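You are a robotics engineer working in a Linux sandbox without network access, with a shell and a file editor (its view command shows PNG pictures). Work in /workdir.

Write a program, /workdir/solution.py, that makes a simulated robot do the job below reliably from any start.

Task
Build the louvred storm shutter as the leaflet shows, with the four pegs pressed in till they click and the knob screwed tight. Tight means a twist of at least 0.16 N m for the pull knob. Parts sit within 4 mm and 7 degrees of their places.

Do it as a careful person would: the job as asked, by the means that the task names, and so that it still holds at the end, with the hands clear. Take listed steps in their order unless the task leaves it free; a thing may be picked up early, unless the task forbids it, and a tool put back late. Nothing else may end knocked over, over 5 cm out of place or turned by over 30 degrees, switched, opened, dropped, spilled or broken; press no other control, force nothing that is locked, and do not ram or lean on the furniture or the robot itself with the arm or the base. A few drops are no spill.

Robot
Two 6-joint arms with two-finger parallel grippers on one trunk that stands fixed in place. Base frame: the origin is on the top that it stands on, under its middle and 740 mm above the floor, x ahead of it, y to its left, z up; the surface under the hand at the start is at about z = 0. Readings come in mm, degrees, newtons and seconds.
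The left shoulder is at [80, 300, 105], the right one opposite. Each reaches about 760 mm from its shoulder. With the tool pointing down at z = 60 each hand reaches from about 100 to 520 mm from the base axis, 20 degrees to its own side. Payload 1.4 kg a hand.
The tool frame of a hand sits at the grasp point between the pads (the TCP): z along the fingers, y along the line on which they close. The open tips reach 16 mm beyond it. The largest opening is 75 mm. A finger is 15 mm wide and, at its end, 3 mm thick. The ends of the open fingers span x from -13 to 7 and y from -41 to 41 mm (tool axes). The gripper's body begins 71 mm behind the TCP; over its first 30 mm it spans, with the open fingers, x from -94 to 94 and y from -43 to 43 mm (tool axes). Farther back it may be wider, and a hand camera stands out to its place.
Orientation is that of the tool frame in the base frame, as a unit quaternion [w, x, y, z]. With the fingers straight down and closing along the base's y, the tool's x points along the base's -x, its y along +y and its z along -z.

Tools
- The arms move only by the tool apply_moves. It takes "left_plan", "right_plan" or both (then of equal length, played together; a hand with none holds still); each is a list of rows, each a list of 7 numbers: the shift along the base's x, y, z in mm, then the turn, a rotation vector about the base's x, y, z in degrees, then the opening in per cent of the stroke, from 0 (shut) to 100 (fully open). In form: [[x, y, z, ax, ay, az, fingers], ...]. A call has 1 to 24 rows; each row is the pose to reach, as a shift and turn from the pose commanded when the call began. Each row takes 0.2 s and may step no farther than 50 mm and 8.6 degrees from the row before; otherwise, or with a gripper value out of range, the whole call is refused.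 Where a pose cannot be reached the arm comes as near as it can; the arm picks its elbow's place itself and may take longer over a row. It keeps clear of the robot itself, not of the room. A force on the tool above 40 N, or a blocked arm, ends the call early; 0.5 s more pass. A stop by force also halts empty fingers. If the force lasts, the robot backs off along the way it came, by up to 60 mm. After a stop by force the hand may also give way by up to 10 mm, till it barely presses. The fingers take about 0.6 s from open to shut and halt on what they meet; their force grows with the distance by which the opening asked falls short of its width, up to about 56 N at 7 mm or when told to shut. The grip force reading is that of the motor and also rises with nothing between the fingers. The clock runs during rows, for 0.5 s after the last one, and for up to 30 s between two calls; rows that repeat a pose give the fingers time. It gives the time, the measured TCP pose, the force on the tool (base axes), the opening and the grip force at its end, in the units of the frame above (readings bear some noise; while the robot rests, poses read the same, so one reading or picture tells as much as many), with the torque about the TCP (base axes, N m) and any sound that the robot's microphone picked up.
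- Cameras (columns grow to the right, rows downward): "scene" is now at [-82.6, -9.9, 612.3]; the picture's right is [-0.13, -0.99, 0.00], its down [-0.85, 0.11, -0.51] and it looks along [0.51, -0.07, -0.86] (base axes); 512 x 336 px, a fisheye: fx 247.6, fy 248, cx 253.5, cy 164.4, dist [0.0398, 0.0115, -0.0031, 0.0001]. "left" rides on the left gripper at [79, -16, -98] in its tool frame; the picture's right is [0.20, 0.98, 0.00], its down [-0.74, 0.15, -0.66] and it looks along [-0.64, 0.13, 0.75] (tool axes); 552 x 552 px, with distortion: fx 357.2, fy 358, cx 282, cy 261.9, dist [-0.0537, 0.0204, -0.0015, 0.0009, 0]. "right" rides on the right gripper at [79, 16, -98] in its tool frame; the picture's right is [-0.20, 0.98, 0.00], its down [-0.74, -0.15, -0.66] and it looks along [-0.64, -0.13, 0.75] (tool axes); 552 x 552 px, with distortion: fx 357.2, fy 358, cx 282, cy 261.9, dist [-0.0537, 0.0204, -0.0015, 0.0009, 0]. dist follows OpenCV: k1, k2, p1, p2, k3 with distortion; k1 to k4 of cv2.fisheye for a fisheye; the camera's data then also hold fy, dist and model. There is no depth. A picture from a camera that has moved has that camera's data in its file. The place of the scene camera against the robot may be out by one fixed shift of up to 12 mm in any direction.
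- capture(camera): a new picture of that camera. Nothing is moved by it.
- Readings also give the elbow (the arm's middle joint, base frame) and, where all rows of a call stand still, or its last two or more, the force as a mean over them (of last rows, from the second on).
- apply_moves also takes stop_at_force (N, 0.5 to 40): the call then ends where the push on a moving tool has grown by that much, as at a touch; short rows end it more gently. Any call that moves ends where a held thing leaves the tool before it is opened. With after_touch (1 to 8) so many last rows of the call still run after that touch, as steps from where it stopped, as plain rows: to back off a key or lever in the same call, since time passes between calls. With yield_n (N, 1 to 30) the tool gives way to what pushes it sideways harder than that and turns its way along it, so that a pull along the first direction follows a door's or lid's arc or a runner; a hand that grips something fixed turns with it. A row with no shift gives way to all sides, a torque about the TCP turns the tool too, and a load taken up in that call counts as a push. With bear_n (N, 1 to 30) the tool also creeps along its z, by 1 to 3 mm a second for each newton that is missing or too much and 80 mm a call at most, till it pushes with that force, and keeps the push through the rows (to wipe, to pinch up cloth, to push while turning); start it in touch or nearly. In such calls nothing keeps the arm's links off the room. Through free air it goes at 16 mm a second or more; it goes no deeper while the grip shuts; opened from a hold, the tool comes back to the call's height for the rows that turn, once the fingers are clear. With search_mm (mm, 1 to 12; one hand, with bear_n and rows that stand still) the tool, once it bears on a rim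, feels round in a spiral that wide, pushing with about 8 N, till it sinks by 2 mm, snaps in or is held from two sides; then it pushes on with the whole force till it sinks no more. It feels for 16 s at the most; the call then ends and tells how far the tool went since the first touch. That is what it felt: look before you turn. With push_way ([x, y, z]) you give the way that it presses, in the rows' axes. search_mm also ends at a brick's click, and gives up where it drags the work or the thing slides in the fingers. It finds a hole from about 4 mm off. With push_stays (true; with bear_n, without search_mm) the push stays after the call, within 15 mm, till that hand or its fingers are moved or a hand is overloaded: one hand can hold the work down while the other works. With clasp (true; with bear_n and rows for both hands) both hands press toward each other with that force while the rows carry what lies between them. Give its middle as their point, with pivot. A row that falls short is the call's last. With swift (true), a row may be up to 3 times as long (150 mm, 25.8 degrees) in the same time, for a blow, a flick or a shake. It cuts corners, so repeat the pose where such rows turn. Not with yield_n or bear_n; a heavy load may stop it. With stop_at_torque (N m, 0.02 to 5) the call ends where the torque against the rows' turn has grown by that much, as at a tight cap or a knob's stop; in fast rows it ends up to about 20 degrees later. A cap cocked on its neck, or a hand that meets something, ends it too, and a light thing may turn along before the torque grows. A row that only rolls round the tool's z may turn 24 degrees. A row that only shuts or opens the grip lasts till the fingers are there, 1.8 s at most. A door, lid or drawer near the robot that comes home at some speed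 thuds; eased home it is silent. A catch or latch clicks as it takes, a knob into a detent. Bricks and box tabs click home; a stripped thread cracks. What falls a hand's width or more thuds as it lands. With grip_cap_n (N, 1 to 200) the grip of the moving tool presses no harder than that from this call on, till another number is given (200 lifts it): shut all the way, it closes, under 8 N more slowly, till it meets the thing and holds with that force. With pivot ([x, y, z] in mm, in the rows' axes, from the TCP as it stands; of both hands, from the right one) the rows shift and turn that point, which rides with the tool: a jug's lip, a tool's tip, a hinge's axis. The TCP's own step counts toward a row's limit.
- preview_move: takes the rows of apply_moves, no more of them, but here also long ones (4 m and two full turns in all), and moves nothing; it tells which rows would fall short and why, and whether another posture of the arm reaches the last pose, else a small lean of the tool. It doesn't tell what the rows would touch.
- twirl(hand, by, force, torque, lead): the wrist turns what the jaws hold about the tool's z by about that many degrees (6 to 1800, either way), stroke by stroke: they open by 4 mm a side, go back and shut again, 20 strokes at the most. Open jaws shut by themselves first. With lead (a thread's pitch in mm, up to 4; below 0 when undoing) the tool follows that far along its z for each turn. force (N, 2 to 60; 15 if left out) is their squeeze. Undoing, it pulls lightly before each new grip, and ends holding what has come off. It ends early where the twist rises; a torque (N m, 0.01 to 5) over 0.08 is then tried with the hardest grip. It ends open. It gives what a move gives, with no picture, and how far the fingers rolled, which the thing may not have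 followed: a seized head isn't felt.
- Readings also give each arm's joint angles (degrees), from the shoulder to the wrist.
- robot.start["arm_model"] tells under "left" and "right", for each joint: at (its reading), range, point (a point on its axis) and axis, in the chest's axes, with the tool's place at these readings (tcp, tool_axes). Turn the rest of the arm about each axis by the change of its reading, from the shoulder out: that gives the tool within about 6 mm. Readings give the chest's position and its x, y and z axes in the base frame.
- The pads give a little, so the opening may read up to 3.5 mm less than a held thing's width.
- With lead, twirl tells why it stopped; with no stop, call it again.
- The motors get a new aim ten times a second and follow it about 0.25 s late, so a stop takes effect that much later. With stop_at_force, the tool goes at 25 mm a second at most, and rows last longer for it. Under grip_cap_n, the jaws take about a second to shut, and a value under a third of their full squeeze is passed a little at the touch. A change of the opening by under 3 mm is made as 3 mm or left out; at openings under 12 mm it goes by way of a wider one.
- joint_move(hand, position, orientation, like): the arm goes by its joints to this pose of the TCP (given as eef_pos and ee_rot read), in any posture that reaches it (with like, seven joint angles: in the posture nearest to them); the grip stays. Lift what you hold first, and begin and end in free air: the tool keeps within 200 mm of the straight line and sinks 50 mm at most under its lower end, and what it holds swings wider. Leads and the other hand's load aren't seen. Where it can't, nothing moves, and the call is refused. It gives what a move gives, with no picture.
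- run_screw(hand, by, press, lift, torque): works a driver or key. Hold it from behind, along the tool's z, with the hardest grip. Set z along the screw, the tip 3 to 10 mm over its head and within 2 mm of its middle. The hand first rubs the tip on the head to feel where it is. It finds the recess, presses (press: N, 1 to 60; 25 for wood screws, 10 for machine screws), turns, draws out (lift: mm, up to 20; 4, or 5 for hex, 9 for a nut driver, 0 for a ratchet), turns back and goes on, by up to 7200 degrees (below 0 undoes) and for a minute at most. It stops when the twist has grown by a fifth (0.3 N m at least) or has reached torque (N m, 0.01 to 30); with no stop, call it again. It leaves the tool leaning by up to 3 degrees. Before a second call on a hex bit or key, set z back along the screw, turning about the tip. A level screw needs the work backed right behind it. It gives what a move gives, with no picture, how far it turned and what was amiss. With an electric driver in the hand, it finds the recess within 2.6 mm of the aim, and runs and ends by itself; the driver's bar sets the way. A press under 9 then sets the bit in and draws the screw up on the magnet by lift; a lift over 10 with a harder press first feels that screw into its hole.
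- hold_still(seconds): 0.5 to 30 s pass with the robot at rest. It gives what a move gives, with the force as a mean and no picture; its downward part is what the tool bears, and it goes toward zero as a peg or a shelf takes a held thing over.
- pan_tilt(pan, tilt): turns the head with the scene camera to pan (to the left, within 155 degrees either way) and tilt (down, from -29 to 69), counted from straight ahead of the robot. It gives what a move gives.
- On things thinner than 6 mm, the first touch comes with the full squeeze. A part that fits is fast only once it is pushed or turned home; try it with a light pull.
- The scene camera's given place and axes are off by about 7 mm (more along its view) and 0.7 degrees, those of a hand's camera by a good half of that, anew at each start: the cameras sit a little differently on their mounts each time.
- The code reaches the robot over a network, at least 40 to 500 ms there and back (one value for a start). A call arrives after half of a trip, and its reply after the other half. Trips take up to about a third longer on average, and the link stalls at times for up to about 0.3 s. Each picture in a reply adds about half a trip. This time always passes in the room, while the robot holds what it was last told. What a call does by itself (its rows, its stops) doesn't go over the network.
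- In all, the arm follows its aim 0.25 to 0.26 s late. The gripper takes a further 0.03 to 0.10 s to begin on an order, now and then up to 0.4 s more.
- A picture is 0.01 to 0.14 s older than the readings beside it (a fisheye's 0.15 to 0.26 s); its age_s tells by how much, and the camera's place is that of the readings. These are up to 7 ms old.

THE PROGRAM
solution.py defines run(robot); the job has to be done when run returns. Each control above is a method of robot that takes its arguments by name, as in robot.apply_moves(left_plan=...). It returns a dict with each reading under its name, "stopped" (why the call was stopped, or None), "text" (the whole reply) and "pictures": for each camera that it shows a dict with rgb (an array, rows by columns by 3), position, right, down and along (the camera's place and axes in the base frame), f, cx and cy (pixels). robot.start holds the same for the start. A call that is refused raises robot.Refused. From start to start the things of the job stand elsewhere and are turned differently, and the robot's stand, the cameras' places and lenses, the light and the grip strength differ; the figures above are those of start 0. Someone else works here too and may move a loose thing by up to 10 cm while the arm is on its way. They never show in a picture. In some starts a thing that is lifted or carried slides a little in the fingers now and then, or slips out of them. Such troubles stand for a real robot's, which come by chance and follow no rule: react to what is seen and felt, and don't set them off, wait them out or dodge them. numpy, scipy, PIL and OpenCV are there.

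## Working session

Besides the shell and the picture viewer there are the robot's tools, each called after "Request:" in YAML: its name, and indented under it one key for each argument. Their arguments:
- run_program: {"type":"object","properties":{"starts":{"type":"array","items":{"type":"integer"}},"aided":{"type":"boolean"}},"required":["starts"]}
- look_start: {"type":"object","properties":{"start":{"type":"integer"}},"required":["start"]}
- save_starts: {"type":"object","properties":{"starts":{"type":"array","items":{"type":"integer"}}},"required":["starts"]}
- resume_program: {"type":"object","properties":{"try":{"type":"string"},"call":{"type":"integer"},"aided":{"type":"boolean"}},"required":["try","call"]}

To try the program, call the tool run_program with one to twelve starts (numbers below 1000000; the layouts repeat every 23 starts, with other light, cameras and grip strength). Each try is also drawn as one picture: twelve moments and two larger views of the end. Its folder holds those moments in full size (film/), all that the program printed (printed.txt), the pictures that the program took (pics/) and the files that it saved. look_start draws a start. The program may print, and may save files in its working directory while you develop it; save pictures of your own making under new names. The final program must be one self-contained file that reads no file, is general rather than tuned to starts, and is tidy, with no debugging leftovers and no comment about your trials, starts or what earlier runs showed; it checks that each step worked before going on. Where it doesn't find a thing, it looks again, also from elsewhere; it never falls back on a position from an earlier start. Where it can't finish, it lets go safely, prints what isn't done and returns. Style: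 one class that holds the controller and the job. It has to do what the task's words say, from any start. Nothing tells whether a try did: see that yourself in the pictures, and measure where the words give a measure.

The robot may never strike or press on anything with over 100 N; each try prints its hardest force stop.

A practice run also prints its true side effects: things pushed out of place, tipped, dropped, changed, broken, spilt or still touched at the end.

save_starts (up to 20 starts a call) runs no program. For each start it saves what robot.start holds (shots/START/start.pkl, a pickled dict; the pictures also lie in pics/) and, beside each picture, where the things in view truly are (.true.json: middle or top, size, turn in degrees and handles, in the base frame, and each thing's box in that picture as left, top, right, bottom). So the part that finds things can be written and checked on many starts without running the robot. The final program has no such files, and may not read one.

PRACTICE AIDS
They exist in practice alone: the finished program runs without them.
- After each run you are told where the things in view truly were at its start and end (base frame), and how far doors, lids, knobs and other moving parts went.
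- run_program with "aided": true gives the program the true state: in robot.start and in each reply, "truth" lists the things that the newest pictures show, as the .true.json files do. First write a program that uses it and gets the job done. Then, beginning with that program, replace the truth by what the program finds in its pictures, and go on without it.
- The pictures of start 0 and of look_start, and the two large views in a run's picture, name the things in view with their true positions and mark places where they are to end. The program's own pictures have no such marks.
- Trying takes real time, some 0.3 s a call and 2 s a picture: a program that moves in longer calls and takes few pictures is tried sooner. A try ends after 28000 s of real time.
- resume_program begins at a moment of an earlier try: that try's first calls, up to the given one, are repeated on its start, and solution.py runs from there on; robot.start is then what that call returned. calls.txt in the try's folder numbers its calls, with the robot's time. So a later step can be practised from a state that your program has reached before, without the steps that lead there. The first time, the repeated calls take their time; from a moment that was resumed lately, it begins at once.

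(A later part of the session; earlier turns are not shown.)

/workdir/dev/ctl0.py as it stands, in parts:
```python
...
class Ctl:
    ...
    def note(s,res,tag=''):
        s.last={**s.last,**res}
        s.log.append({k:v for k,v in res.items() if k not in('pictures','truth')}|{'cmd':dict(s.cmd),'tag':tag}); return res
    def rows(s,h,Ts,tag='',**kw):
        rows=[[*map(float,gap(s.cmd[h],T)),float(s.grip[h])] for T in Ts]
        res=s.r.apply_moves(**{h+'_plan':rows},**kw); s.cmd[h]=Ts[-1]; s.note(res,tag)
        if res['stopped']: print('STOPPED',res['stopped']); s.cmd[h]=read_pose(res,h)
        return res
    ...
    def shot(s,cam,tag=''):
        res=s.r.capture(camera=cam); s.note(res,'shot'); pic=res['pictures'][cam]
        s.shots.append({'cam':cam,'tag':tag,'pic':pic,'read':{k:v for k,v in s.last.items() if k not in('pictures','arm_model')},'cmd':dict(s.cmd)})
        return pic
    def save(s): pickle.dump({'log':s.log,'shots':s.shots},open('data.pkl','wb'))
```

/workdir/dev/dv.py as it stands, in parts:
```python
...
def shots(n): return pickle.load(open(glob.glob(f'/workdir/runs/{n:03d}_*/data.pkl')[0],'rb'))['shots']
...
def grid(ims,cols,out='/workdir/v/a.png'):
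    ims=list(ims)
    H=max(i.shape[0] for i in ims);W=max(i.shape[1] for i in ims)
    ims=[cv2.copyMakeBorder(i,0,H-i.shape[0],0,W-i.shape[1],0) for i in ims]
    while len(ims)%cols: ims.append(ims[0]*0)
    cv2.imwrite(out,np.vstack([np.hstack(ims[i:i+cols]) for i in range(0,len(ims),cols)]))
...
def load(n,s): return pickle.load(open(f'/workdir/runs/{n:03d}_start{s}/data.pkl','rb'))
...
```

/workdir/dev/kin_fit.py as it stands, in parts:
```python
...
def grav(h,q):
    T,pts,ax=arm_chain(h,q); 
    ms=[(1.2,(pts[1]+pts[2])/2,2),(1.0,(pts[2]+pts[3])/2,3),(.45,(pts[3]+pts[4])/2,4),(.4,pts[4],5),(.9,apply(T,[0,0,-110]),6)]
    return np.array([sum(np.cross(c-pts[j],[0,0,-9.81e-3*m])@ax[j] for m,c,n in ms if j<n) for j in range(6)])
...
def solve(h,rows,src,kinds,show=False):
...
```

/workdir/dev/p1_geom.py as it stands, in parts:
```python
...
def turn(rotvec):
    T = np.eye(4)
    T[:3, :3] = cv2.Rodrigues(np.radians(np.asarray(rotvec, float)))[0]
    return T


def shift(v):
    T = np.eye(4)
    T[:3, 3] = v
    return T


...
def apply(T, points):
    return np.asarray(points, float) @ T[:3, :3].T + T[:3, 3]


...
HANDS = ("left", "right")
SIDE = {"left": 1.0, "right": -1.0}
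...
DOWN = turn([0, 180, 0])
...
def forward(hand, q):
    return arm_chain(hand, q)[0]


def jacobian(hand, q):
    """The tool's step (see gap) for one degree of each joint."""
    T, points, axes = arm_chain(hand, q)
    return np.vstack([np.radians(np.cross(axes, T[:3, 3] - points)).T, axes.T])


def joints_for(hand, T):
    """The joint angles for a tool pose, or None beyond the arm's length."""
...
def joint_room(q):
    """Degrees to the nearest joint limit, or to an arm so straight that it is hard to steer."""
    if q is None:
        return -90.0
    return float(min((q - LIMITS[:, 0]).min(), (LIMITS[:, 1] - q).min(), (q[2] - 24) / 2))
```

Request:
run_program:
  starts: [10]
  aided: true

```text
start 10: the program ran to its end; ended at 282 s after 253 calls; force stops 0; side effects: none; picture: runs/008_start10/film.png
truly, at the start (base frame, mm): louvre slat middle [270.0, 699.0, 29.0], turned -100.0 degrees; louvre slat middle [264.0, 668.0, 29.0], turned -100.0 degrees; louvre slat middle [259.0, 638.0, 29.0], turned -100.0 degrees; louvre slat middle [254.0, 607.0, 29.0], turned -100.0 degrees; louvre slat middle [249.0, 577.0, 29.0], turned -100.0 degrees; louvre slat middle [244.0, 546.0, 29.0], turned -100.0 degrees; louvre slat middle [238.0, 516.0, 29.0], turned -100.0 degrees; cover strip middle [124.0, 20.0, 6.0], turned 85.0 degrees; cover strip middle [462.0, -118.0, 14.0], turned -81.0 degrees; shutter peg middle [293.0, -225.0, 8.0], turned 139.0 degrees; shutter peg middle [175.0, -244.0, 8.0], turned -105.0 degrees; shutter peg middle [200.0, -25.0, 8.0], turned -167.0 degrees; shutter peg middle [474.0, 116.0, 8.0], turned -156.0 degrees; pull knob middle [655.0, -6.0, 14.0], turned 124.0 degrees; shutter frame middle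 [313.0, 240.0, 30.0], turned -90.0 degrees; peg block middle [293.0, -145.0, 11.0], turned -90.0 degrees
truly, at the end (base frame, mm): louvre slat middle [270.0, 699.0, 29.0], turned -100.0 degrees; louvre slat middle [264.0, 668.0, 29.0], turned -100.0 degrees; louvre slat middle [259.0, 638.0, 29.0], turned -100.0 degrees; louvre slat middle [254.0, 607.0, 29.0], turned -100.0 degrees; louvre slat middle [249.0, 577.0, 29.0], turned -100.0 degrees; louvre slat middle [244.0, 546.0, 29.0], turned -100.0 degrees; louvre slat middle [238.0, 516.0, 29.0], turned -100.0 degrees; cover strip middle [124.0, 20.0, 6.0], turned 85.0 degrees; cover strip middle [462.0, -118.0, 14.0], turned -81.0 degrees; shutter peg middle [293.0, -225.0, 8.0], turned 139.0 degrees; shutter peg middle [175.0, -244.0, 8.0], turned -105.0 degrees; shutter peg middle [200.0, -25.0, 8.0], turned -167.0 degrees; shutter peg middle [474.0, 116.0, 8.0], turned -156.0 degrees; pull knob middle [655.0, -6.0, 14.0], turned 124.0 degrees; shutter frame middle [313.0, 240.0, 30.0], turned -90.0 degrees; peg block middle [293.0, -145.0, 11.0], turned -90.0 degrees
 [np.float64(-0.47), np.float64(0.08), np.float64(0.29)]
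[[ 0.79  0.82  0.66  1.59  0.43  1.27  1.02  1.26  0.5   1.54  0.38  1.33  0.67  1.2   1.24 -0.02  0.81]
 [-1.05  0.31  0.47  0.53  0.39  0.54  0.6   0.55 -0.3   0.95  0.7   1.04  0.28  0.32  0.46  0.59  1.01]
 [-3.68 -3.77 -3.78 -3.89 -3.82 -2.85 -3.99 -3.14 -3.2  -3.17 -3.15 -3.03 -3.03 -3.83 -3.54 -3.26 -3.79]]
force time 0.8764705882352944 mean [ 1.23  0.57 -3.24  0.67 -1.02  0.7  -0.48 -0.67  1.38 -1.59 -1.16 -0.83] std [0.72 0.53 0.56 0.19 0.15 0.17 0.17 0.18 0.21 0.16 0.18 0.18] lag1 corr [np.float64(-0.01), np.float64(-0.05), np.float64(0.01)]
still time 0.8470588235294121 mean [ 1.96 -0.03 -2.6   0.31 -0.86  0.58 -0.38 -0.3   1.   -1.37 -0.87 -0.65] std [0.47 0.17 0.45 0.05 0.08 0.08 0.1  0.11 0.14 0.04 0.1  0.12] lag1 corr [np.float64(0.84), np.float64(0.84), np.float64(0.74)]
[[ 1.19  1.29  1.39  1.49  1.59  1.59  1.69  1.79  1.79  2.09  2.19  2.19  2.29  2.29  2.39  2.29  2.29]
 [-0.05 -0.15 -0.05 -0.25 -0.25 -0.25 -0.25 -0.25 -0.25  0.05  0.05  0.05  0.15  0.15  0.15 -0.15 -0.15]
 [-3.68 -3.28 -3.18 -3.18 -3.08 -2.98 -2.88 -2.78 -2.68 -2.48 -2.38 -2.28 -2.18 -2.08 -1.98 -1.88 -1.78]]
tiny time 0.8529411764705882 mean [ 1.59  0.77 -3.04  0.48 -0.91  0.64 -0.33 -0.45  1.2  -1.46 -1.02 -0.59] std [0.45 0.52 0.59 0.1  0.16 0.16 0.12 0.16 0.15 0.15 0.12 0.16] lag1 corr [np.float64(0.7), np.float64(0.77), np.float64(0.62)]
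[[ 1.99  1.96  1.93  2.01  2.18  2.25  2.03  1.7   1.77  1.65  1.52  1.59  1.67  1.64  2.31  2.39  1.86]
 [-0.45  0.19  0.02 -0.14  0.6   0.43  0.57  0.6   0.44  1.37  1.31  1.25  1.08  0.92  0.95  0.79  0.73]
 [-3.18 -3.05 -3.02 -2.99 -2.86 -2.83 -3.4  -3.27 -3.24 -3.5  -3.47 -3.44 -3.41 -3.38 -2.06 -2.03 -2.1 ]]
t: 281.8
left_eef_pos: [397.9, 291.9, 105.6]
left_ee_rot: [-0.003, -0.004, 1.0, -0.009]
left_wrist_force: [-0.3, 0.9, 0.3]
left_torque: [0.01, 0.0, 0.02]
left_width: 74.9
left_finger_force: 0.1
left_joint angles: [0.7, 24.8, 0.0, 78.7, 76.8, 89.0, 1.2]
left_elbow: [190.9, 298.0, 344.9]
right_eef_pos: [299.6, -339.0, 143.4]
right_ee_rot: [0.224, -0.006, 0.974, 0.017]
right_wrist_force: [-4.3, -0.6, -3.6]
right_torque: [0.0, -0.11, 0.08]
right_width: 74.9
right_finger_force: 0.1
right_joint angles: [-12.3, -20.0, 0.0, 117.8, 57.3, 82.6, -11.3]
right_elbow: [-9.0, -285.1, 353.0]
right joints allow a turn about the tool's z of: [140.0, -110.0]
chest position: [0.0, 0.0, 104.9]
chest axes: [[1.0, 0.0, 0.0], [0.0, 1.0, 0.0], [0.0, 0.0, 1.0]]
head pan, tilt: [16.4, 41.1]
```

```bash
cd /workdir; cat runs/008_start10/printed.txt | head -30
```

```text
one time 0.8647058823529411 mean [ 1.33  0.43 -3.52  0.68 -1.06  0.72 -0.53 -0.69  1.46 -1.68 -1.21 -0.89] std [0.84 0.54 0.57 0.19 0.13 0.15 0.18 0.2  0.19 0.16 0.15 0.19] lag1 corr [np.float64(0.57), np.float64(0.37), np.float64(-0.07)]
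hold time 2.0588235294117645 mean [ 2.29  0.41 -3.6   0.61 -0.9   0.62 -0.41 -0.35  1.22 -1.64 -1.03 -0.72] std [0.49 0.31 0.48 0.16 0.14 0.16 0.15 0.16 0.16 0.13 0.18 0.2 ] lag1 corr [np.float64(0.32), np.float64(0.19), np.float64(0.29)]
six time 1.8764705882352946 mean [ 3.58  0.27 -3.39  0.7  -0.9   0.64 -0.47 -0.05  0.95 -1.67 -1.15 -0.76] std [0.43 0.36 0.52 0.15 0.13 0.13 0.14 0.14 0.2  0.16 0.14 0.18] lag1 corr [np.float64(-0.13), np.float64(-0.1), np.float64(0.17)]
joint time 0.8647058823529405 mean [ 0.86  0.47 -3.42  0.62 -1.05  0.74 -0.48 -0.79  1.52 -1.64 -1.14 -0.89] std [0.52 0.41 0.47 0.19 0.16 0.14 0.15 0.18 0.17 0.13 0.16 0.17] lag1 corr [np.float64(-0.47), np.float64(0.08), np.float64(0.29)]
[[ 0.79  0.82  0.66  1.59  0.43  1.27  1.02  1.26  0.5   1.54  0.38  1.33  0.67  1.2   1.24 -0.02  0.81]
 [-1.05  0.31  0.47  0.53  0.39  0.54  0.6   0.55 -0.3   0.95  0.7   1.04  0.28  0.32  0.46  0.59  1.01]
 [-3.68 -3.77 -3.78 -3.89 -3.82 -2.85 -3.99 -3.14 -3.2  -3.17 -3.15 -3.03 -3.03 -3.83 -3.54 -3.26 -3.79]]
force time 0.8764705882352944 mean [ 1.23  0.57 -3.24  0.67 -1.02  0.7  -0.48 -0.67  1.38 -1.59 -1.16 -0.83] std [0.72 0.53 0.56 0.19 0.15 0.17 0.17 0.18 0.21 0.16 0.18 0.18] lag1 corr [np.float64(-0.01), np.float64(-0.05), np.float64(0.01)]
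still time 0.8470588235294121 mean [ 1.96 -0.03 -2.6   0.31 -0.86  0.58 -0.38 -0.3   1.   -1.37 -0.87 -0.65] std [0.47 0.17 0.45 0.05 0.08 0.08 0.1  0.11 0.14 0.04 0.1  0.12] lag1 corr [np.float64(0.84), np.float64(0.84), np.float64(0.74)]
[[ 1.19  1.29  1.39  1.49  1.59  1.59  1.69  1.79  1.79  2.09  2.19  2.19  2.29  2.29  2.39  2.29  2.29]
 [-0.05 -0.15 -0.05 -0.25 -0.25 -0.25 -0.25 -0.25 -0.25  0.05  0.05  0.05  0.15  0.15  0.15 -0.15 -0.15]
 [-3.68 -3.28 -3.18 -3.18 -3.08 -2.98 -2.88 -2.78 -2.68 -2.48 -2.38 -2.28 -2.18 -2.08 -1.98 -1.88 -1.78]]
tiny time 0.8529411764705882 mean [ 1.59  0.77 -3.04  0.48 -0.91  0.64 -0.33 -0.45  1.2  -1.46 -1.02 -0.59] std [0.45 0.52 0.59 0.1  0.16 0.16 0.12 0.16 0.15 0.15 0.12 0.16] lag1 corr [np.float64(0.7), np.float64(0.77), np.float64(0.62)]
[[ 1.99  1.96  1.93  2.01  2.18  2.25  2.03  1.7   1.77  1.65  1.52  1.59  1.67  1.64  2.31  2.39  1.86]
 [-0.45  0.19  0.02 -0.14  0.6   0.43  0.57  0.6   0.44  1.37  1.31  1.25  1.08  0.92  0.95  0.79  0.73]
 [-3.18 -3.05 -3.02 -2.99 -2.86 -2.83 -3.4  -3.27 -3.24 -3.5  -3.47 -3.44 -3.41 -3.38 -2.06 -2.03 -2.1 ]]
t: 281.8
left_eef_pos: [397.9, 291.9, 105.6]
left_ee_rot: [-0.003, -0.004, 1.0, -0.009]
left_wrist_force: [-0.3, 0.9, 0.3]
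left_torque: [0.01, 0.0, 0.02]
left_width: 74.9
left_finger_force: 0.1
left_joint angles: [0.7, 24.8, 0.0, 78.7, 76.8, 89.0, 1.2]
left_elbow: [190.9, 298.0, 344.9]
right_eef_pos: [299.6, -339.0, 143.4]
right_ee_rot: [0.224, -0.006, 0.974, 0.017]
right_wrist_force: [-4.3, -0.6, -3.6]
right_torque: [0.0, -0.11, 0.08]
right_width: 74.9
```

```bash
cd /workdir/dev; cat > x6.py <<'EOF'
LAG=np.array([.45,1.1,1.1,1.3,1.05,.8])
def run(robot):
    c=Ctl(robot); rng=np.random.default_rng(3)
    def jm(h,q,tag):
        G=forward(h,q); r=Rotation.from_matrix(G[:3,:3]).as_quat(); c.cmd[h]=G
        try: c.note(robot.joint_move(hand=h,position=G[:3,3].tolist(),orientation=[r[3],*r[:3]],like=np.insert(q,2,0).tolist()),tag)
        except robot.Refused as e: print('refused',e)
    for h in HANDS:
      for trial in range(9):
        while 1:
            a=math.radians(rng.uniform(20,75)); r=rng.uniform(200,620)
            T=shift([60+r*math.cos(a),SIDE[h]*(300+r*math.sin(a)),rng.uniform(130,170)])@turn(Z*SIDE[h]*math.degrees(a))@turn([rng.uniform(-30,30),rng.uniform(-60,10),0])@turn(Z*rng.uniform(-60,60))@DOWN
            q=joints_for(h,T)
            if joint_room(q)>9 and apply(T,[[100,0,-100]])[0,0]<480 and T[0,3]<470 and abs(T[1,3])<800 and (h=='right' or T[0,3]<380): break
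        sgn=rng.choice([-1,1],6); t0=c.last['t']
        jm(h,q,'far'); print(h,trial,'far took',c.last['t']-t0)
        for it in range(2):
            jm(h,q-sgn*(LAG+1.5),f'J {h} back'); jm(h,q+sgn*LAG,f'J {h} in')
        for it in range(2):
            c.rows(h,[forward(h,q-sgn*(LAG+1.5))],f'A {h} back'); c.rows(h,[forward(h,q+sgn*LAG)],f'A {h} in')
    c.save()
EOF
cat p1_geom.py ctl0.py x6.py > ../solution.py
```

```text
(no output)
```

Request:
run_program:
  starts: [7,12]
  aided: true

```text
start 7: the program crashed; ended at 6 s after 6 calls; force stops 0; side effects: none; picture: runs/009_start7/film.png
truly, at the start (base frame, mm): louvre slat middle [340.0, 280.0, 29.0], turned -90.0 degrees; louvre slat middle [340.0, 249.0, 29.0], turned -90.0 degrees; louvre slat middle [340.0, 218.0, 29.0], turned -90.0 degrees; louvre slat middle [340.0, 187.0, 29.0], turned -90.0 degrees; louvre slat middle [340.0, 156.0, 29.0], turned -90.0 degrees; louvre slat middle [341.0, 125.0, 29.0], turned -90.0 degrees; louvre slat middle [341.0, 94.0, 29.0], turned -90.0 degrees; cover strip middle [310.0, -417.0, 20.0], turned -2.0 degrees; cover strip middle [308.0, -471.0, 20.0], turned -2.0 degrees; shutter peg middle [136.0, -584.0, 8.0], turned -94.0 degrees; shutter peg middle [509.0, -240.0, 8.0], turned -63.0 degrees; shutter peg middle [549.0, -534.0, 8.0], turned 166.0 degrees; pull knob middle [431.0, -534.0, 14.0], turned -7.0 degrees; slat holder middle [340.0, 187.0, 11.0], turned -90.0 degrees; shutter frame middle [313.0, -160.0, 30.0], turned -90.0 degrees; bead rest middle [309.0, -444.0, 7.0], turned -92.0 degrees
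truly, at the end (base frame, mm): louvre slat middle [340.0, 280.0, 29.0], turned -90.0 degrees; louvre slat middle [340.0, 249.0, 29.0], turned -90.0 degrees; louvre slat middle [340.0, 218.0, 29.0], turned -90.0 degrees; louvre slat middle [340.0, 187.0, 29.0], turned -90.0 degrees; louvre slat middle [340.0, 156.0, 29.0], turned -90.0 degrees; louvre slat middle [341.0, 125.0, 29.0], turned -90.0 degrees; louvre slat middle [341.0, 94.0, 29.0], turned -90.0 degrees; cover strip middle [310.0, -417.0, 20.0], turned -2.0 degrees; cover strip middle [308.0, -471.0, 20.0], turned -2.0 degrees; shutter peg middle [136.0, -584.0, 8.0], turned -94.0 degrees; shutter peg middle [509.0, -240.0, 8.0], turned -63.0 degrees; shutter peg middle [549.0, -534.0, 8.0], turned 166.0 degrees; pull knob middle [431.0, -534.0, 14.0], turned -7.0 degrees; shutter frame middle [313.0, -160.0, 30.0], turned -90.0 degrees; bead rest middle [309.0, -444.0, 7.0], turned -92.0 degrees; slat holder middle [340.0, 187.0, 11.0], turned -90.0 degrees
left 0 far took 1.5
Traceback (most recent call last):
  File "solution.py", line 203, in run
    c.rows(h,[forward(h,q-sgn*(LAG+1.5))],f'A {h} back'); c.rows(h,[forward(h,q+sgn*LAG)],f'A {h} in')
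    ~~~~~~^^^^^^^^^^^^^^^^^^^^^^^^^^^^^^^^^^^^^^^^^^^^^^
  File "solution.py", line 168, in rows
    res=s.r.apply_moves(**{h+'_plan':rows},**kw); s.cmd[h]=Ts[-1]; s.note(res,tag)
Refused: row 1 steps farther than a row can; nothing moved

start 12: the program crashed; ended at 5 s after 6 calls; force stops 0; side effects: none; picture: runs/009_start12/film.png
truly, at the start (base frame, mm): louvre slat middle [376.0, 482.0, 29.0], turned -79.0 degrees; louvre slat middle [382.0, 451.0, 29.0], turned -79.0 degrees; louvre slat middle [388.0, 421.0, 29.0], turned -79.0 degrees; louvre slat middle [394.0, 390.0, 29.0], turned -79.0 degrees; louvre slat middle [399.0, 360.0, 29.0], turned -79.0 degrees; louvre slat middle [405.0, 329.0, 29.0], turned -79.0 degrees; louvre slat middle [411.0, 299.0, 29.0], turned -79.0 degrees; cover strip middle [338.0, -208.0, 20.0], turned 0.0 degrees; cover strip middle [338.0, -262.0, 20.0], turned 0.0 degrees; shutter peg middle [565.0, -306.0, 8.0], turned -106.0 degrees; shutter peg middle [545.0, -237.0, 8.0], turned 46.0 degrees; shutter peg middle [519.0, -131.0, 8.0], turned 69.0 degrees; shutter peg middle [48.0, -143.0, 8.0], turned -112.0 degrees; pull knob middle [350.0, -469.0, 14.0], turned 147.0 degrees; slat holder middle [394.0, 390.0, 11.0], turned -79.0 degrees; bead rest middle [338.0, -235.0, 7.0], turned -90.0 degrees
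truly, at the end (base frame, mm): louvre slat middle [376.0, 482.0, 29.0], turned -79.0 degrees; louvre slat middle [382.0, 451.0, 29.0], turned -79.0 degrees; louvre slat middle [388.0, 421.0, 29.0], turned -79.0 degrees; louvre slat middle [394.0, 390.0, 29.0], turned -79.0 degrees; louvre slat middle [399.0, 360.0, 29.0], turned -79.0 degrees; louvre slat middle [405.0, 329.0, 29.0], turned -79.0 degrees; louvre slat middle [411.0, 299.0, 29.0], turned -79.0 degrees; cover strip middle [338.0, -208.0, 20.0], turned 0.0 degrees; cover strip middle [338.0, -262.0, 20.0], turned 0.0 degrees; shutter peg middle [565.0, -306.0, 8.0], turned -106.0 degrees; shutter peg middle [545.0, -237.0, 8.0], turned 46.0 degrees; shutter peg middle [519.0, -131.0, 8.0], turned 69.0 degrees; shutter peg middle [48.0, -143.0, 8.0], turned -112.0 degrees; pull knob middle [350.0, -469.0, 14.0], turned 147.0 degrees; bead rest middle [338.0, -235.0, 7.0], turned -90.0 degrees; peg block middle [293.0, -345.0, 11.0], turned -90.0 degrees
left 0 far took 1.5
Traceback (most recent call last):
  File "solution.py", line 203, in run
    c.rows(h,[forward(h,q-sgn*(LAG+1.5))],f'A {h} back'); c.rows(h,[forward(h,q+sgn*LAG)],f'A {h} in')
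    ~~~~~~^^^^^^^^^^^^^^^^^^^^^^^^^^^^^^^^^^^^^^^^^^^^^^
  File "solution.py", line 168, in rows
    res=s.r.apply_moves(**{h+'_plan':rows},**kw); s.cmd[h]=Ts[-1]; s.note(res,tag)
Refused: row 1 steps farther than a row can; nothing moved
```

```bash
cd /workdir/dev; cat > lagfit.py <<'EOF'
from kin_fit import *
for s in (7,12):
    L=load(9,s)['log']
    for h in HANDS:
        for m in 'JA':
            ll=[l for l in L if l['tag'].startswith(f'{m} {h}')]
            q=np.array([np.delete(l[h+'_joint angles'],2) for l in ll]); lag=np.array([joints_for(h,l['cmd'][h]) for l in ll])-q
            d=(lag.reshape(-1,2,2,6)[:,1]-lag.reshape(-1,2,2,6)[:,0]).reshape(-1,6)/2**.5
            qq=q.reshape(-1,2,2,6)[:,1].reshape(-1,6)
            print(s,h,m,'repeat',d.std(0),'cart',np.std([jacobian(h,a)@b for a,b in zip(qq,d)],0)[:3])
            if m=='J':
                g=np.array([grav(h,x) for x in q]); sg=np.sign(lag)
                for j in range(6):
                    A=np.c_[sg[:,j],sg[:,j]*np.abs(g[:,j]),np.ones(len(g)),g[:,j]]; x=np.linalg.solve(A.T@A+np.diag([1e-6,.05,1e-6,.05]),A.T@lag[:,j])
                    print('     j',j,x,'res',(lag[:,j]-A@x).std().round(2),'g',g[:,j].min().round(1),g[:,j].max().round(1))
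EOF
python lagfit.py
```

```text
Traceback (most recent call last):
  File "/workdir/dev/lagfit.py", line 3, in <module>
    L=load(9,s)['log']
      ~~~~^^^^^
  File "/workdir/dev/dv.py", line 25, in load
    def load(n,s): return pickle.load(open(f'/workdir/runs/{n:03d}_start{s}/data.pkl','rb'))
                                      ~~~~^^^^^^^^^^^^^^^^^^^^^^^^^^^^^^^^^^^^^^^^^^^^^^^^^
FileNotFoundError: [Errno 2] No such file or directory: '/workdir/runs/009_start7/data.pkl'
```

```bash
cd /workdir/dev; sed -i "s/c.rows(h,\[forward(h,q-sgn\*(LAG+1.5))\]/c.rows(h,[forward(h,q-sgn*.7),forward(h,q-sgn*(LAG+1.5))]/; s/c.rows(h,\[forward(h,q+sgn\*LAG)\]/c.rows(h,[forward(h,q-sgn*.7),forward(h,q+sgn*LAG)]/" x6.py; cat p1_geom.py ctl0.py x6.py > ../solution.py; sed -i 's/load(9,s)/load(10,s)/' lagfit.py
```

```text
(no output)
```

Request:
run_program:
  starts: [7,12]
  aided: true

```text
start 7: the program ran to its end; ended at 173 s after 162 calls; force stops 0; side effects: none; picture: runs/010_start7/film.png
truly, at the start (base frame, mm): louvre slat middle [340.0, 280.0, 29.0], turned -90.0 degrees; louvre slat middle [340.0, 249.0, 29.0], turned -90.0 degrees; louvre slat middle [340.0, 218.0, 29.0], turned -90.0 degrees; louvre slat middle [340.0, 187.0, 29.0], turned -90.0 degrees; louvre slat middle [340.0, 156.0, 29.0], turned -90.0 degrees; louvre slat middle [341.0, 125.0, 29.0], turned -90.0 degrees; louvre slat middle [341.0, 94.0, 29.0], turned -90.0 degrees; cover strip middle [310.0, -417.0, 20.0], turned -2.0 degrees; cover strip middle [308.0, -471.0, 20.0], turned -2.0 degrees; shutter peg middle [136.0, -584.0, 8.0], turned -94.0 degrees; shutter peg middle [509.0, -240.0, 8.0], turned -63.0 degrees; shutter peg middle [549.0, -534.0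, 8.0], turned 166.0 degrees; pull knob middle [431.0, -534.0, 14.0], turned -7.0 degrees; slat holder middle [340.0, 187.0, 11.0], turned -90.0 degrees; shutter frame middle [313.0, -160.0, 30.0], turned -90.0 degrees; bead rest middle [309.0, -444.0, 7.0], turned -92.0 degrees
truly, at the end (base frame, mm): louvre slat middle [340.0, 280.0, 29.0], turned -90.0 degrees; louvre slat middle [340.0, 249.0, 29.0], turned -90.0 degrees; louvre slat middle [340.0, 218.0, 29.0], turned -90.0 degrees; louvre slat middle [340.0, 187.0, 29.0], turned -90.0 degrees; louvre slat middle [340.0, 156.0, 29.0], turned -90.0 degrees; louvre slat middle [341.0, 125.0, 29.0], turned -90.0 degrees; louvre slat middle [341.0, 94.0, 29.0], turned -90.0 degrees; cover strip middle [310.0, -417.0, 20.0], turned -2.0 degrees; cover strip middle [308.0, -471.0, 20.0], turned -2.0 degrees; shutter peg middle [295.0, -609.0, 8.0], turned 175.0 degrees; shutter peg middle [136.0, -584.0, 8.0], turned -94.0 degrees; pull knob middle [431.0, -534.0, 14.0], turned -7.0 degrees; peg block middle [293.0, -545.0, 11.0], turned -90.0 degrees; bead rest middle [309.0, -444.0, 7.0], turned -92.0 degrees; slat holder middle [340.0, 187.0, 11.0], turned -90.0 degrees
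left 0 far took 1.5
left 1 far took 1.3000000000000007
left 2 far took 1.4000000000000021
left 3 far took 1.3999999999999986
left 4 far took 1.2000000000000028
left 5 far took 1.2000000000000028
left 6 far took 1.3999999999999986
left 7 far took 1.1999999999999886
left 8 far took 1.2000000000000028
right 0 far took 1.7000000000000028
right 1 far took 1.5
right 2 far took 1.2000000000000028
right 3 far took 1.2000000000000028
right 4 far took 1.3999999999999915
right 5 far took 1.3000000000000114
right 6 far took 1.1999999999999886
right 7 far took 1.1999999999999886
right 8 far took 1.4000000000000057

start 12: the program ran to its end; ended at 168 s after 162 calls; force stops 0; side effects: none; picture: runs/010_start12/film.png
truly, at the start (base frame, mm): louvre slat middle [376.0, 482.0, 29.0], turned -79.0 degrees; louvre slat middle [382.0, 451.0, 29.0], turned -79.0 degrees; louvre slat middle [388.0, 421.0, 29.0], turned -79.0 degrees; louvre slat middle [394.0, 390.0, 29.0], turned -79.0 degrees; louvre slat middle [399.0, 360.0, 29.0], turned -79.0 degrees; louvre slat middle [405.0, 329.0, 29.0], turned -79.0 degrees; louvre slat middle [411.0, 299.0, 29.0], turned -79.0 degrees; cover strip middle [338.0, -208.0, 20.0], turned 0.0 degrees; cover strip middle [338.0, -262.0, 20.0], turned 0.0 degrees; shutter peg middle [565.0, -306.0, 8.0], turned -106.0 degrees; shutter peg middle [545.0, -237.0, 8.0], turned 46.0 degrees; shutter peg middle [519.0, -131.0, 8.0], turned 69.0 degrees; shutter peg middle [48.0, -143.0, 8.0], turned -112.0 degrees; pull knob middle [350.0, -469.0, 14.0], turned 147.0 degrees; slat holder middle [394.0, 390.0, 11.0], turned -79.0 degrees; bead rest middle [338.0, -235.0, 7.0], turned -90.0 degrees
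truly, at the end (base frame, mm): louvre slat middle [376.0, 482.0, 29.0], turned -79.0 degrees; louvre slat middle [382.0, 451.0, 29.0], turned -79.0 degrees; louvre slat middle [388.0, 421.0, 29.0], turned -79.0 degrees; louvre slat middle [394.0, 390.0, 29.0], turned -79.0 degrees; louvre slat middle [399.0, 360.0, 29.0], turned -79.0 degrees; louvre slat middle [405.0, 329.0, 29.0], turned -79.0 degrees; louvre slat middle [411.0, 299.0, 29.0], turned -79.0 degrees; cover strip middle [338.0, -208.0, 20.0], turned 0.0 degrees; cover strip middle [338.0, -262.0, 20.0], turned 0.0 degrees; shutter peg middle [565.0, -306.0, 8.0], turned -106.0 degrees; shutter peg middle [48.0, -143.0, 8.0], turned -112.0 degrees; pull knob middle [350.0, -469.0, 14.0], turned 147.0 degrees; slat holder middle [394.0, 390.0, 11.0], turned -79.0 degrees; peg block middle [293.0, -345.0, 11.0], turned -90.0 degrees; bead rest middle [338.0, -235.0, 7.0], turned -90.0 degrees
left 0 far took 1.5
left 1 far took 1.3000000000000007
left 2 far took 1.3000000000000007
left 3 far took 1.3999999999999986
left 4 far took 1.1999999999999957
left 5 far took 1.1000000000000014
left 6 far took 1.2999999999999972
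left 7 far took 1.1999999999999886
left 8 far took 1.2999999999999972
right 0 far took 1.6000000000000085
right 1 far took 1.5
right 2 far took 1.1000000000000085
right 3 far took 1.2999999999999972
right 4 far took 1.2999999999999972
right 5 far took 1.1999999999999886
right 6 far took 1.1999999999999886
right 7 far took 1.1000000000000227
right 8 far took 1.4000000000000057
```

```bash
cd /workdir/dev; python lagfit.py
```

```text
7 left J repeat [0.08 0.19 0.19 0.2  0.14 0.13] cart [0.34 0.72 1.38]
     j 0 [0.47 0.   0.04 0.  ] res 0.11 g 0.0 0.0
     j 1 [ 0.53  0.12 -0.18 -0.  ] res 0.19 g 2.0 10.3
     j 2 [ 1.63 -0.1   0.28 -0.08] res 0.16 g 5.3 6.6
     j 3 [ 1.39  0.13  0.04 -0.2 ] res 0.17 g -0.3 1.2
     j 4 [1.36 0.1  0.04 0.2 ] res 0.17 g -0.4 0.3
     j 5 [ 1.19 -0.16  0.01 -0.09] res 0.12 g -0.2 0.3
7 left A repeat [0.12 0.14 0.26 0.18 0.13 0.12] cart [0.47 0.66 1.09]
7 right J repeat [0.1  0.27 0.17 0.21 0.15 0.13] cart [0.75 0.67 1.47]
     j 0 [0.47 0.   0.01 0.  ] res 0.13 g 0.0 0.0
     j 1 [ 0.54  0.1  -0.15  0.  ] res 0.21 g 0.9 11.6
     j 2 [-0.04  0.18  0.09 -0.05] res 0.23 g 5.2 6.6
     j 3 [ 1.67  0.19 -0.05 -0.04] res 0.2 g -0.4 1.2
     j 4 [ 1.28  0.34 -0.02 -0.09] res 0.18 g -0.4 0.4
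     j 5 [ 1.04  0.2   0.01 -0.05] res 0.14 g -0.3 0.3
7 right A repeat [0.14 0.13 0.23 0.18 0.13 0.14] cart [0.49 0.59 1.08]
12 left J repeat [0.13 0.13 0.14 0.2  0.16 0.11] cart [0.58 0.71 0.88]
     j 0 [ 0.51  0.   -0.    0.  ] res 0.12 g 0.0 0.0
     j 1 [ 0.31  0.13 -0.15 -0.01] res 0.13 g 2.0 10.3
     j 2 [ 0.57  0.07 -0.06 -0.02] res 0.13 g 5.3 6.6
     j 3 [ 1.5   0.15  0.02 -0.18] res 0.19 g -0.3 1.2
     j 4 [ 1.39 -0.11 -0.    0.05] res 0.14 g -0.4 0.3
     j 5 [ 1.08  0.03  0.01 -0.04] res 0.09 g -0.2 0.3
12 left A repeat [0.12 0.16 0.18 0.15 0.12 0.15] cart [0.44 0.46 0.6 ]
12 right J repeat [0.07 0.26 0.15 0.18 0.17 0.1 ] cart [0.35 0.55 2.18]
     j 0 [0.38 0.   0.01 0.  ] res 0.12 g 0.0 0.0
     j 1 [ 0.48  0.1  -0.21  0.01] res 0.25 g 0.9 11.6
     j 2 [-0.33  0.23 -0.01 -0.03] res 0.24 g 5.2 6.6
     j 3 [ 1.29  0.3  -0.02 -0.07] res 0.17 g -0.3 1.2
     j 4 [ 1.47  0.02  0.01 -0.25] res 0.19 g -0.4 0.4
     j 5 [ 1.01 -0.1  -0.01  0.02] res 0.12 g -0.3 0.3
12 right A repeat [0.12 0.13 0.21 0.16 0.11 0.1 ] cart [0.34 0.37 0.65]
```

```bash
cd /workdir/dev; cat > x7.py <<'EOF'
def run(robot):
    c=Ctl(robot)
    def jm(h,q):
        G=forward(h,np.array(q,float)); r=Rotation.from_matrix(G[:3,:3]).as_quat(); c.cmd[h]=G
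        try: c.note(robot.joint_move(hand=h,position=G[:3,3].tolist(),orientation=[r[3],*r[:3]],like=np.insert(q,2,0).tolist()))
        except robot.Refused as e: print('refused',e)
        if c.last['stopped']: print(c.last['stopped'])
    for h in HANDS: q=c.q(h); jm(h,[q[0],-20,110,50,90,0])
    for h in HANDS: jm(h,[95,-20,110,50,90,0])
    for pan,tilt in ((35,55),(0,55),(-42,52)):
        robot.pan_tilt(pan=pan,tilt=tilt); c.shot('scene')
    jm('right',[-25,-20,110,50,90,0]); c.shot('scene')
    c.shots[-1]['truth']=[s['read']['truth'] for s in c.shots]
    c.save()
EOF
cat p1_geom.py ctl0.py x7.py > ../solution.py
```

```text
(no output)
```

Request:
run_program:
  starts: [22,8,1]
  aided: true

```text
start 22: the program ran to its end; ended at 13 s after 12 calls; force stops 0; side effects: none; picture: runs/011_start22/film.png
truly, at the start (base frame, mm): louvre slat middle [347.0, 382.0, 29.0], turned -65.0 degrees; louvre slat middle [360.0, 354.0, 29.0], turned -65.0 degrees; louvre slat middle [373.0, 325.0, 29.0], turned -65.0 degrees; louvre slat middle [386.0, 297.0, 29.0], turned -65.0 degrees; louvre slat middle [399.0, 269.0, 29.0], turned -65.0 degrees; louvre slat middle [412.0, 241.0, 29.0], turned -65.0 degrees; louvre slat middle [425.0, 213.0, 29.0], turned -65.0 degrees; cover strip middle [298.0, -281.0, 18.0], turned 173.0 degrees; cover strip middle [338.0, -362.0, 20.0], turned 0.0 degrees; shutter peg middle [424.0, -569.0, 8.0], turned -175.0 degrees; shutter peg middle [555.0, -390.0, 8.0], turned -141.0 degrees; pull knob middle [614.0, -411.0, 14.0], turned -43.0 degrees; slat holder middle [386.0, 297.0, 11.0], turned -65.0 degrees; peg block middle [293.0, -445.0, 11.0], turned -90.0 degrees; bead rest middle [338.0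, -335.0, 7.0], turned -90.0 degrees; shutter frame middle [313.0, -60.0, 30.0], turned -90.0 degrees
truly, at the end (base frame, mm): louvre slat middle [347.0, 382.0, 29.0], turned -65.0 degrees; louvre slat middle [360.0, 354.0, 29.0], turned -65.0 degrees; louvre slat middle [373.0, 325.0, 29.0], turned -65.0 degrees; louvre slat middle [386.0, 297.0, 29.0], turned -65.0 degrees; louvre slat middle [399.0, 269.0, 29.0], turned -65.0 degrees; louvre slat middle [412.0, 241.0, 29.0], turned -65.0 degrees; louvre slat middle [425.0, 213.0, 29.0], turned -65.0 degrees; cover strip middle [298.0, -281.0, 18.0], turned 173.0 degrees; cover strip middle [338.0, -362.0, 20.0], turned 0.0 degrees; shutter peg middle [424.0, -569.0, 8.0], turned -175.0 degrees; shutter peg middle [602.0, -311.0, 8.0], turned -14.0 degrees; shutter peg middle [548.0, -311.0, 8.0], turned -47.0 degrees; shutter peg middle [555.0, -390.0, 8.0], turned -141.0 degrees; pull knob middle [614.0, -411.0, 14.0], turned -43.0 degrees; peg block middle [293.0, -445.0, 11.0], turned -90.0 degrees; bead rest middle [338.0, -335.0, 7.0], turned -90.0 degrees
refused it found no way there; nothing moved

start 8: the program ran to its end; ended at 13 s after 12 calls; force stops 0; side effects: none; picture: runs/011_start8/film.png
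truly, at the start (base frame, mm): louvre slat middle [324.0, 557.0, 29.0], turned -88.0 degrees; louvre slat middle [325.0, 526.0, 29.0], turned -88.0 degrees; louvre slat middle [327.0, 495.0, 29.0], turned -88.0 degrees; louvre slat middle [328.0, 464.0, 29.0], turned -88.0 degrees; louvre slat middle [329.0, 433.0, 29.0], turned -88.0 degrees; louvre slat middle [330.0, 402.0, 29.0], turned -88.0 degrees; louvre slat middle [331.0, 371.0, 29.0], turned -88.0 degrees; cover strip middle [210.0, -72.0, 10.0], turned -5.0 degrees; cover strip middle [306.0, -161.0, 20.0], turned 3.0 degrees; shutter peg middle [508.0, -308.0, 8.0], turned -34.0 degrees; shutter peg middle [340.0, -269.0, 8.0], turned -99.0 degrees; shutter peg middle [186.0, -317.0, 8.0], turned -145.0 degrees; shutter peg middle [484.0, -115.0, 8.0], turned 77.0 degrees; pull knob middle [545.0, -146.0, 14.0], turned -29.0 degrees; peg block middle [271.0, -239.0, 11.0], turned -86.0 degrees; slat holder middle [328.0, 464.0, 11.0], turned -88.0 degrees
truly, at the end (base frame, mm): louvre slat middle [324.0, 557.0, 29.0], turned -88.0 degrees; louvre slat middle [325.0, 526.0, 29.0], turned -88.0 degrees; louvre slat middle [327.0, 495.0, 29.0], turned -88.0 degrees; louvre slat middle [328.0, 464.0, 29.0], turned -88.0 degrees; louvre slat middle [329.0, 433.0, 29.0], turned -88.0 degrees; louvre slat middle [330.0, 402.0, 29.0], turned -88.0 degrees; louvre slat middle [331.0, 371.0, 29.0], turned -88.0 degrees; cover strip middle [210.0, -72.0, 10.0], turned -5.0 degrees; cover strip middle [306.0, -161.0, 20.0], turned 3.0 degrees; shutter peg middle [508.0, -308.0, 8.0], turned -34.0 degrees; shutter peg middle [186.0, -317.0, 8.0], turned -145.0 degrees; shutter peg middle [484.0, -115.0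, 8.0], turned 77.0 degrees; pull knob middle [545.0, -146.0, 14.0], turned -29.0 degrees; peg block middle [271.0, -239.0, 11.0], turned -86.0 degrees; shutter frame middle [313.0, 140.0, 30.0], turned -90.0 degrees; bead rest middle [305.0, -134.0, 7.0], turned -87.0 degrees
refused it found no way there; nothing moved

start 1: the program ran to its end; ended at 12 s after 12 calls; force stops 0; side effects: none; picture: runs/011_start1/film.png
truly, at the start (base frame, mm): louvre slat middle [252.0, 67.0, 29.0], turned -124.0 degrees; louvre slat middle [235.0, 41.0, 29.0], turned -124.0 degrees; louvre slat middle [218.0, 15.0, 29.0], turned -124.0 degrees; louvre slat middle [200.0, -10.0, 29.0], turned -124.0 degrees; louvre slat middle [183.0, -36.0, 29.0], turned -124.0 degrees; louvre slat middle [166.0, -62.0, 29.0], turned -124.0 degrees; louvre slat middle [148.0, -87.0, 29.0], turned -124.0 degrees; cover strip middle [320.0, -596.0, 20.0], turned -1.0 degrees; cover strip middle [320.0, -650.0, 20.0], turned -1.0 degrees; shutter peg middle [126.0, -512.0, 8.0], turned 44.0 degrees; shutter peg middle [126.0, -740.0, 8.0], turned -171.0 degrees; shutter peg middle [673.0, -615.0, 8.0], turned -38.0 degrees; shutter peg middle [217.0, -848.0, 8.0], turned -97.0 degrees; pull knob middle [407.0, -836.0, 14.0], turned -120.0 degrees; shutter frame middle [313.0, -360.0, 30.0], turned -90.0 degrees; leaflet middle [631.0, -238.0, 133.0], turned -85.0 degrees
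truly, at the end (base frame, mm): louvre slat middle [252.0, 67.0, 29.0], turned -124.0 degrees; louvre slat middle [235.0, 41.0, 29.0], turned -124.0 degrees; louvre slat middle [218.0, 15.0, 29.0], turned -124.0 degrees; louvre slat middle [200.0, -10.0, 29.0], turned -124.0 degrees; louvre slat middle [183.0, -36.0, 29.0], turned -124.0 degrees; louvre slat middle [166.0, -62.0, 29.0], turned -124.0 degrees; louvre slat middle [148.0, -87.0, 29.0], turned -124.0 degrees; cover strip middle [320.0, -596.0, 20.0], turned -1.0 degrees; cover strip middle [320.0, -650.0, 20.0], turned -1.0 degrees; shutter peg middle [673.0, -615.0, 8.0], turned -38.0 degrees; pull knob middle [407.0, -836.0, 14.0], turned -120.0 degrees; shutter frame middle [313.0, -360.0, 30.0], turned -90.0 degrees; slat holder middle [200.0, -10.0, 11.0], turned -124.0 degrees; bead rest middle [320.0, -623.0, 7.0], turned -91.0 degrees; leaflet middle [631.0, -238.0, 133.0], turned -85.0 degrees; peg block middle [293.0, -745.0, 11.0], turned -90.0 degrees
refused it found no way there; nothing moved
```

```bash
cd /workdir/dev; python - <<'EOF'
from dv import *
grid([x['pic']['rgb'][...,::-1].copy() for s in (22,8,1) for x in load(11,s)['shots']],4)
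EOF
```

```text
(no output)
```

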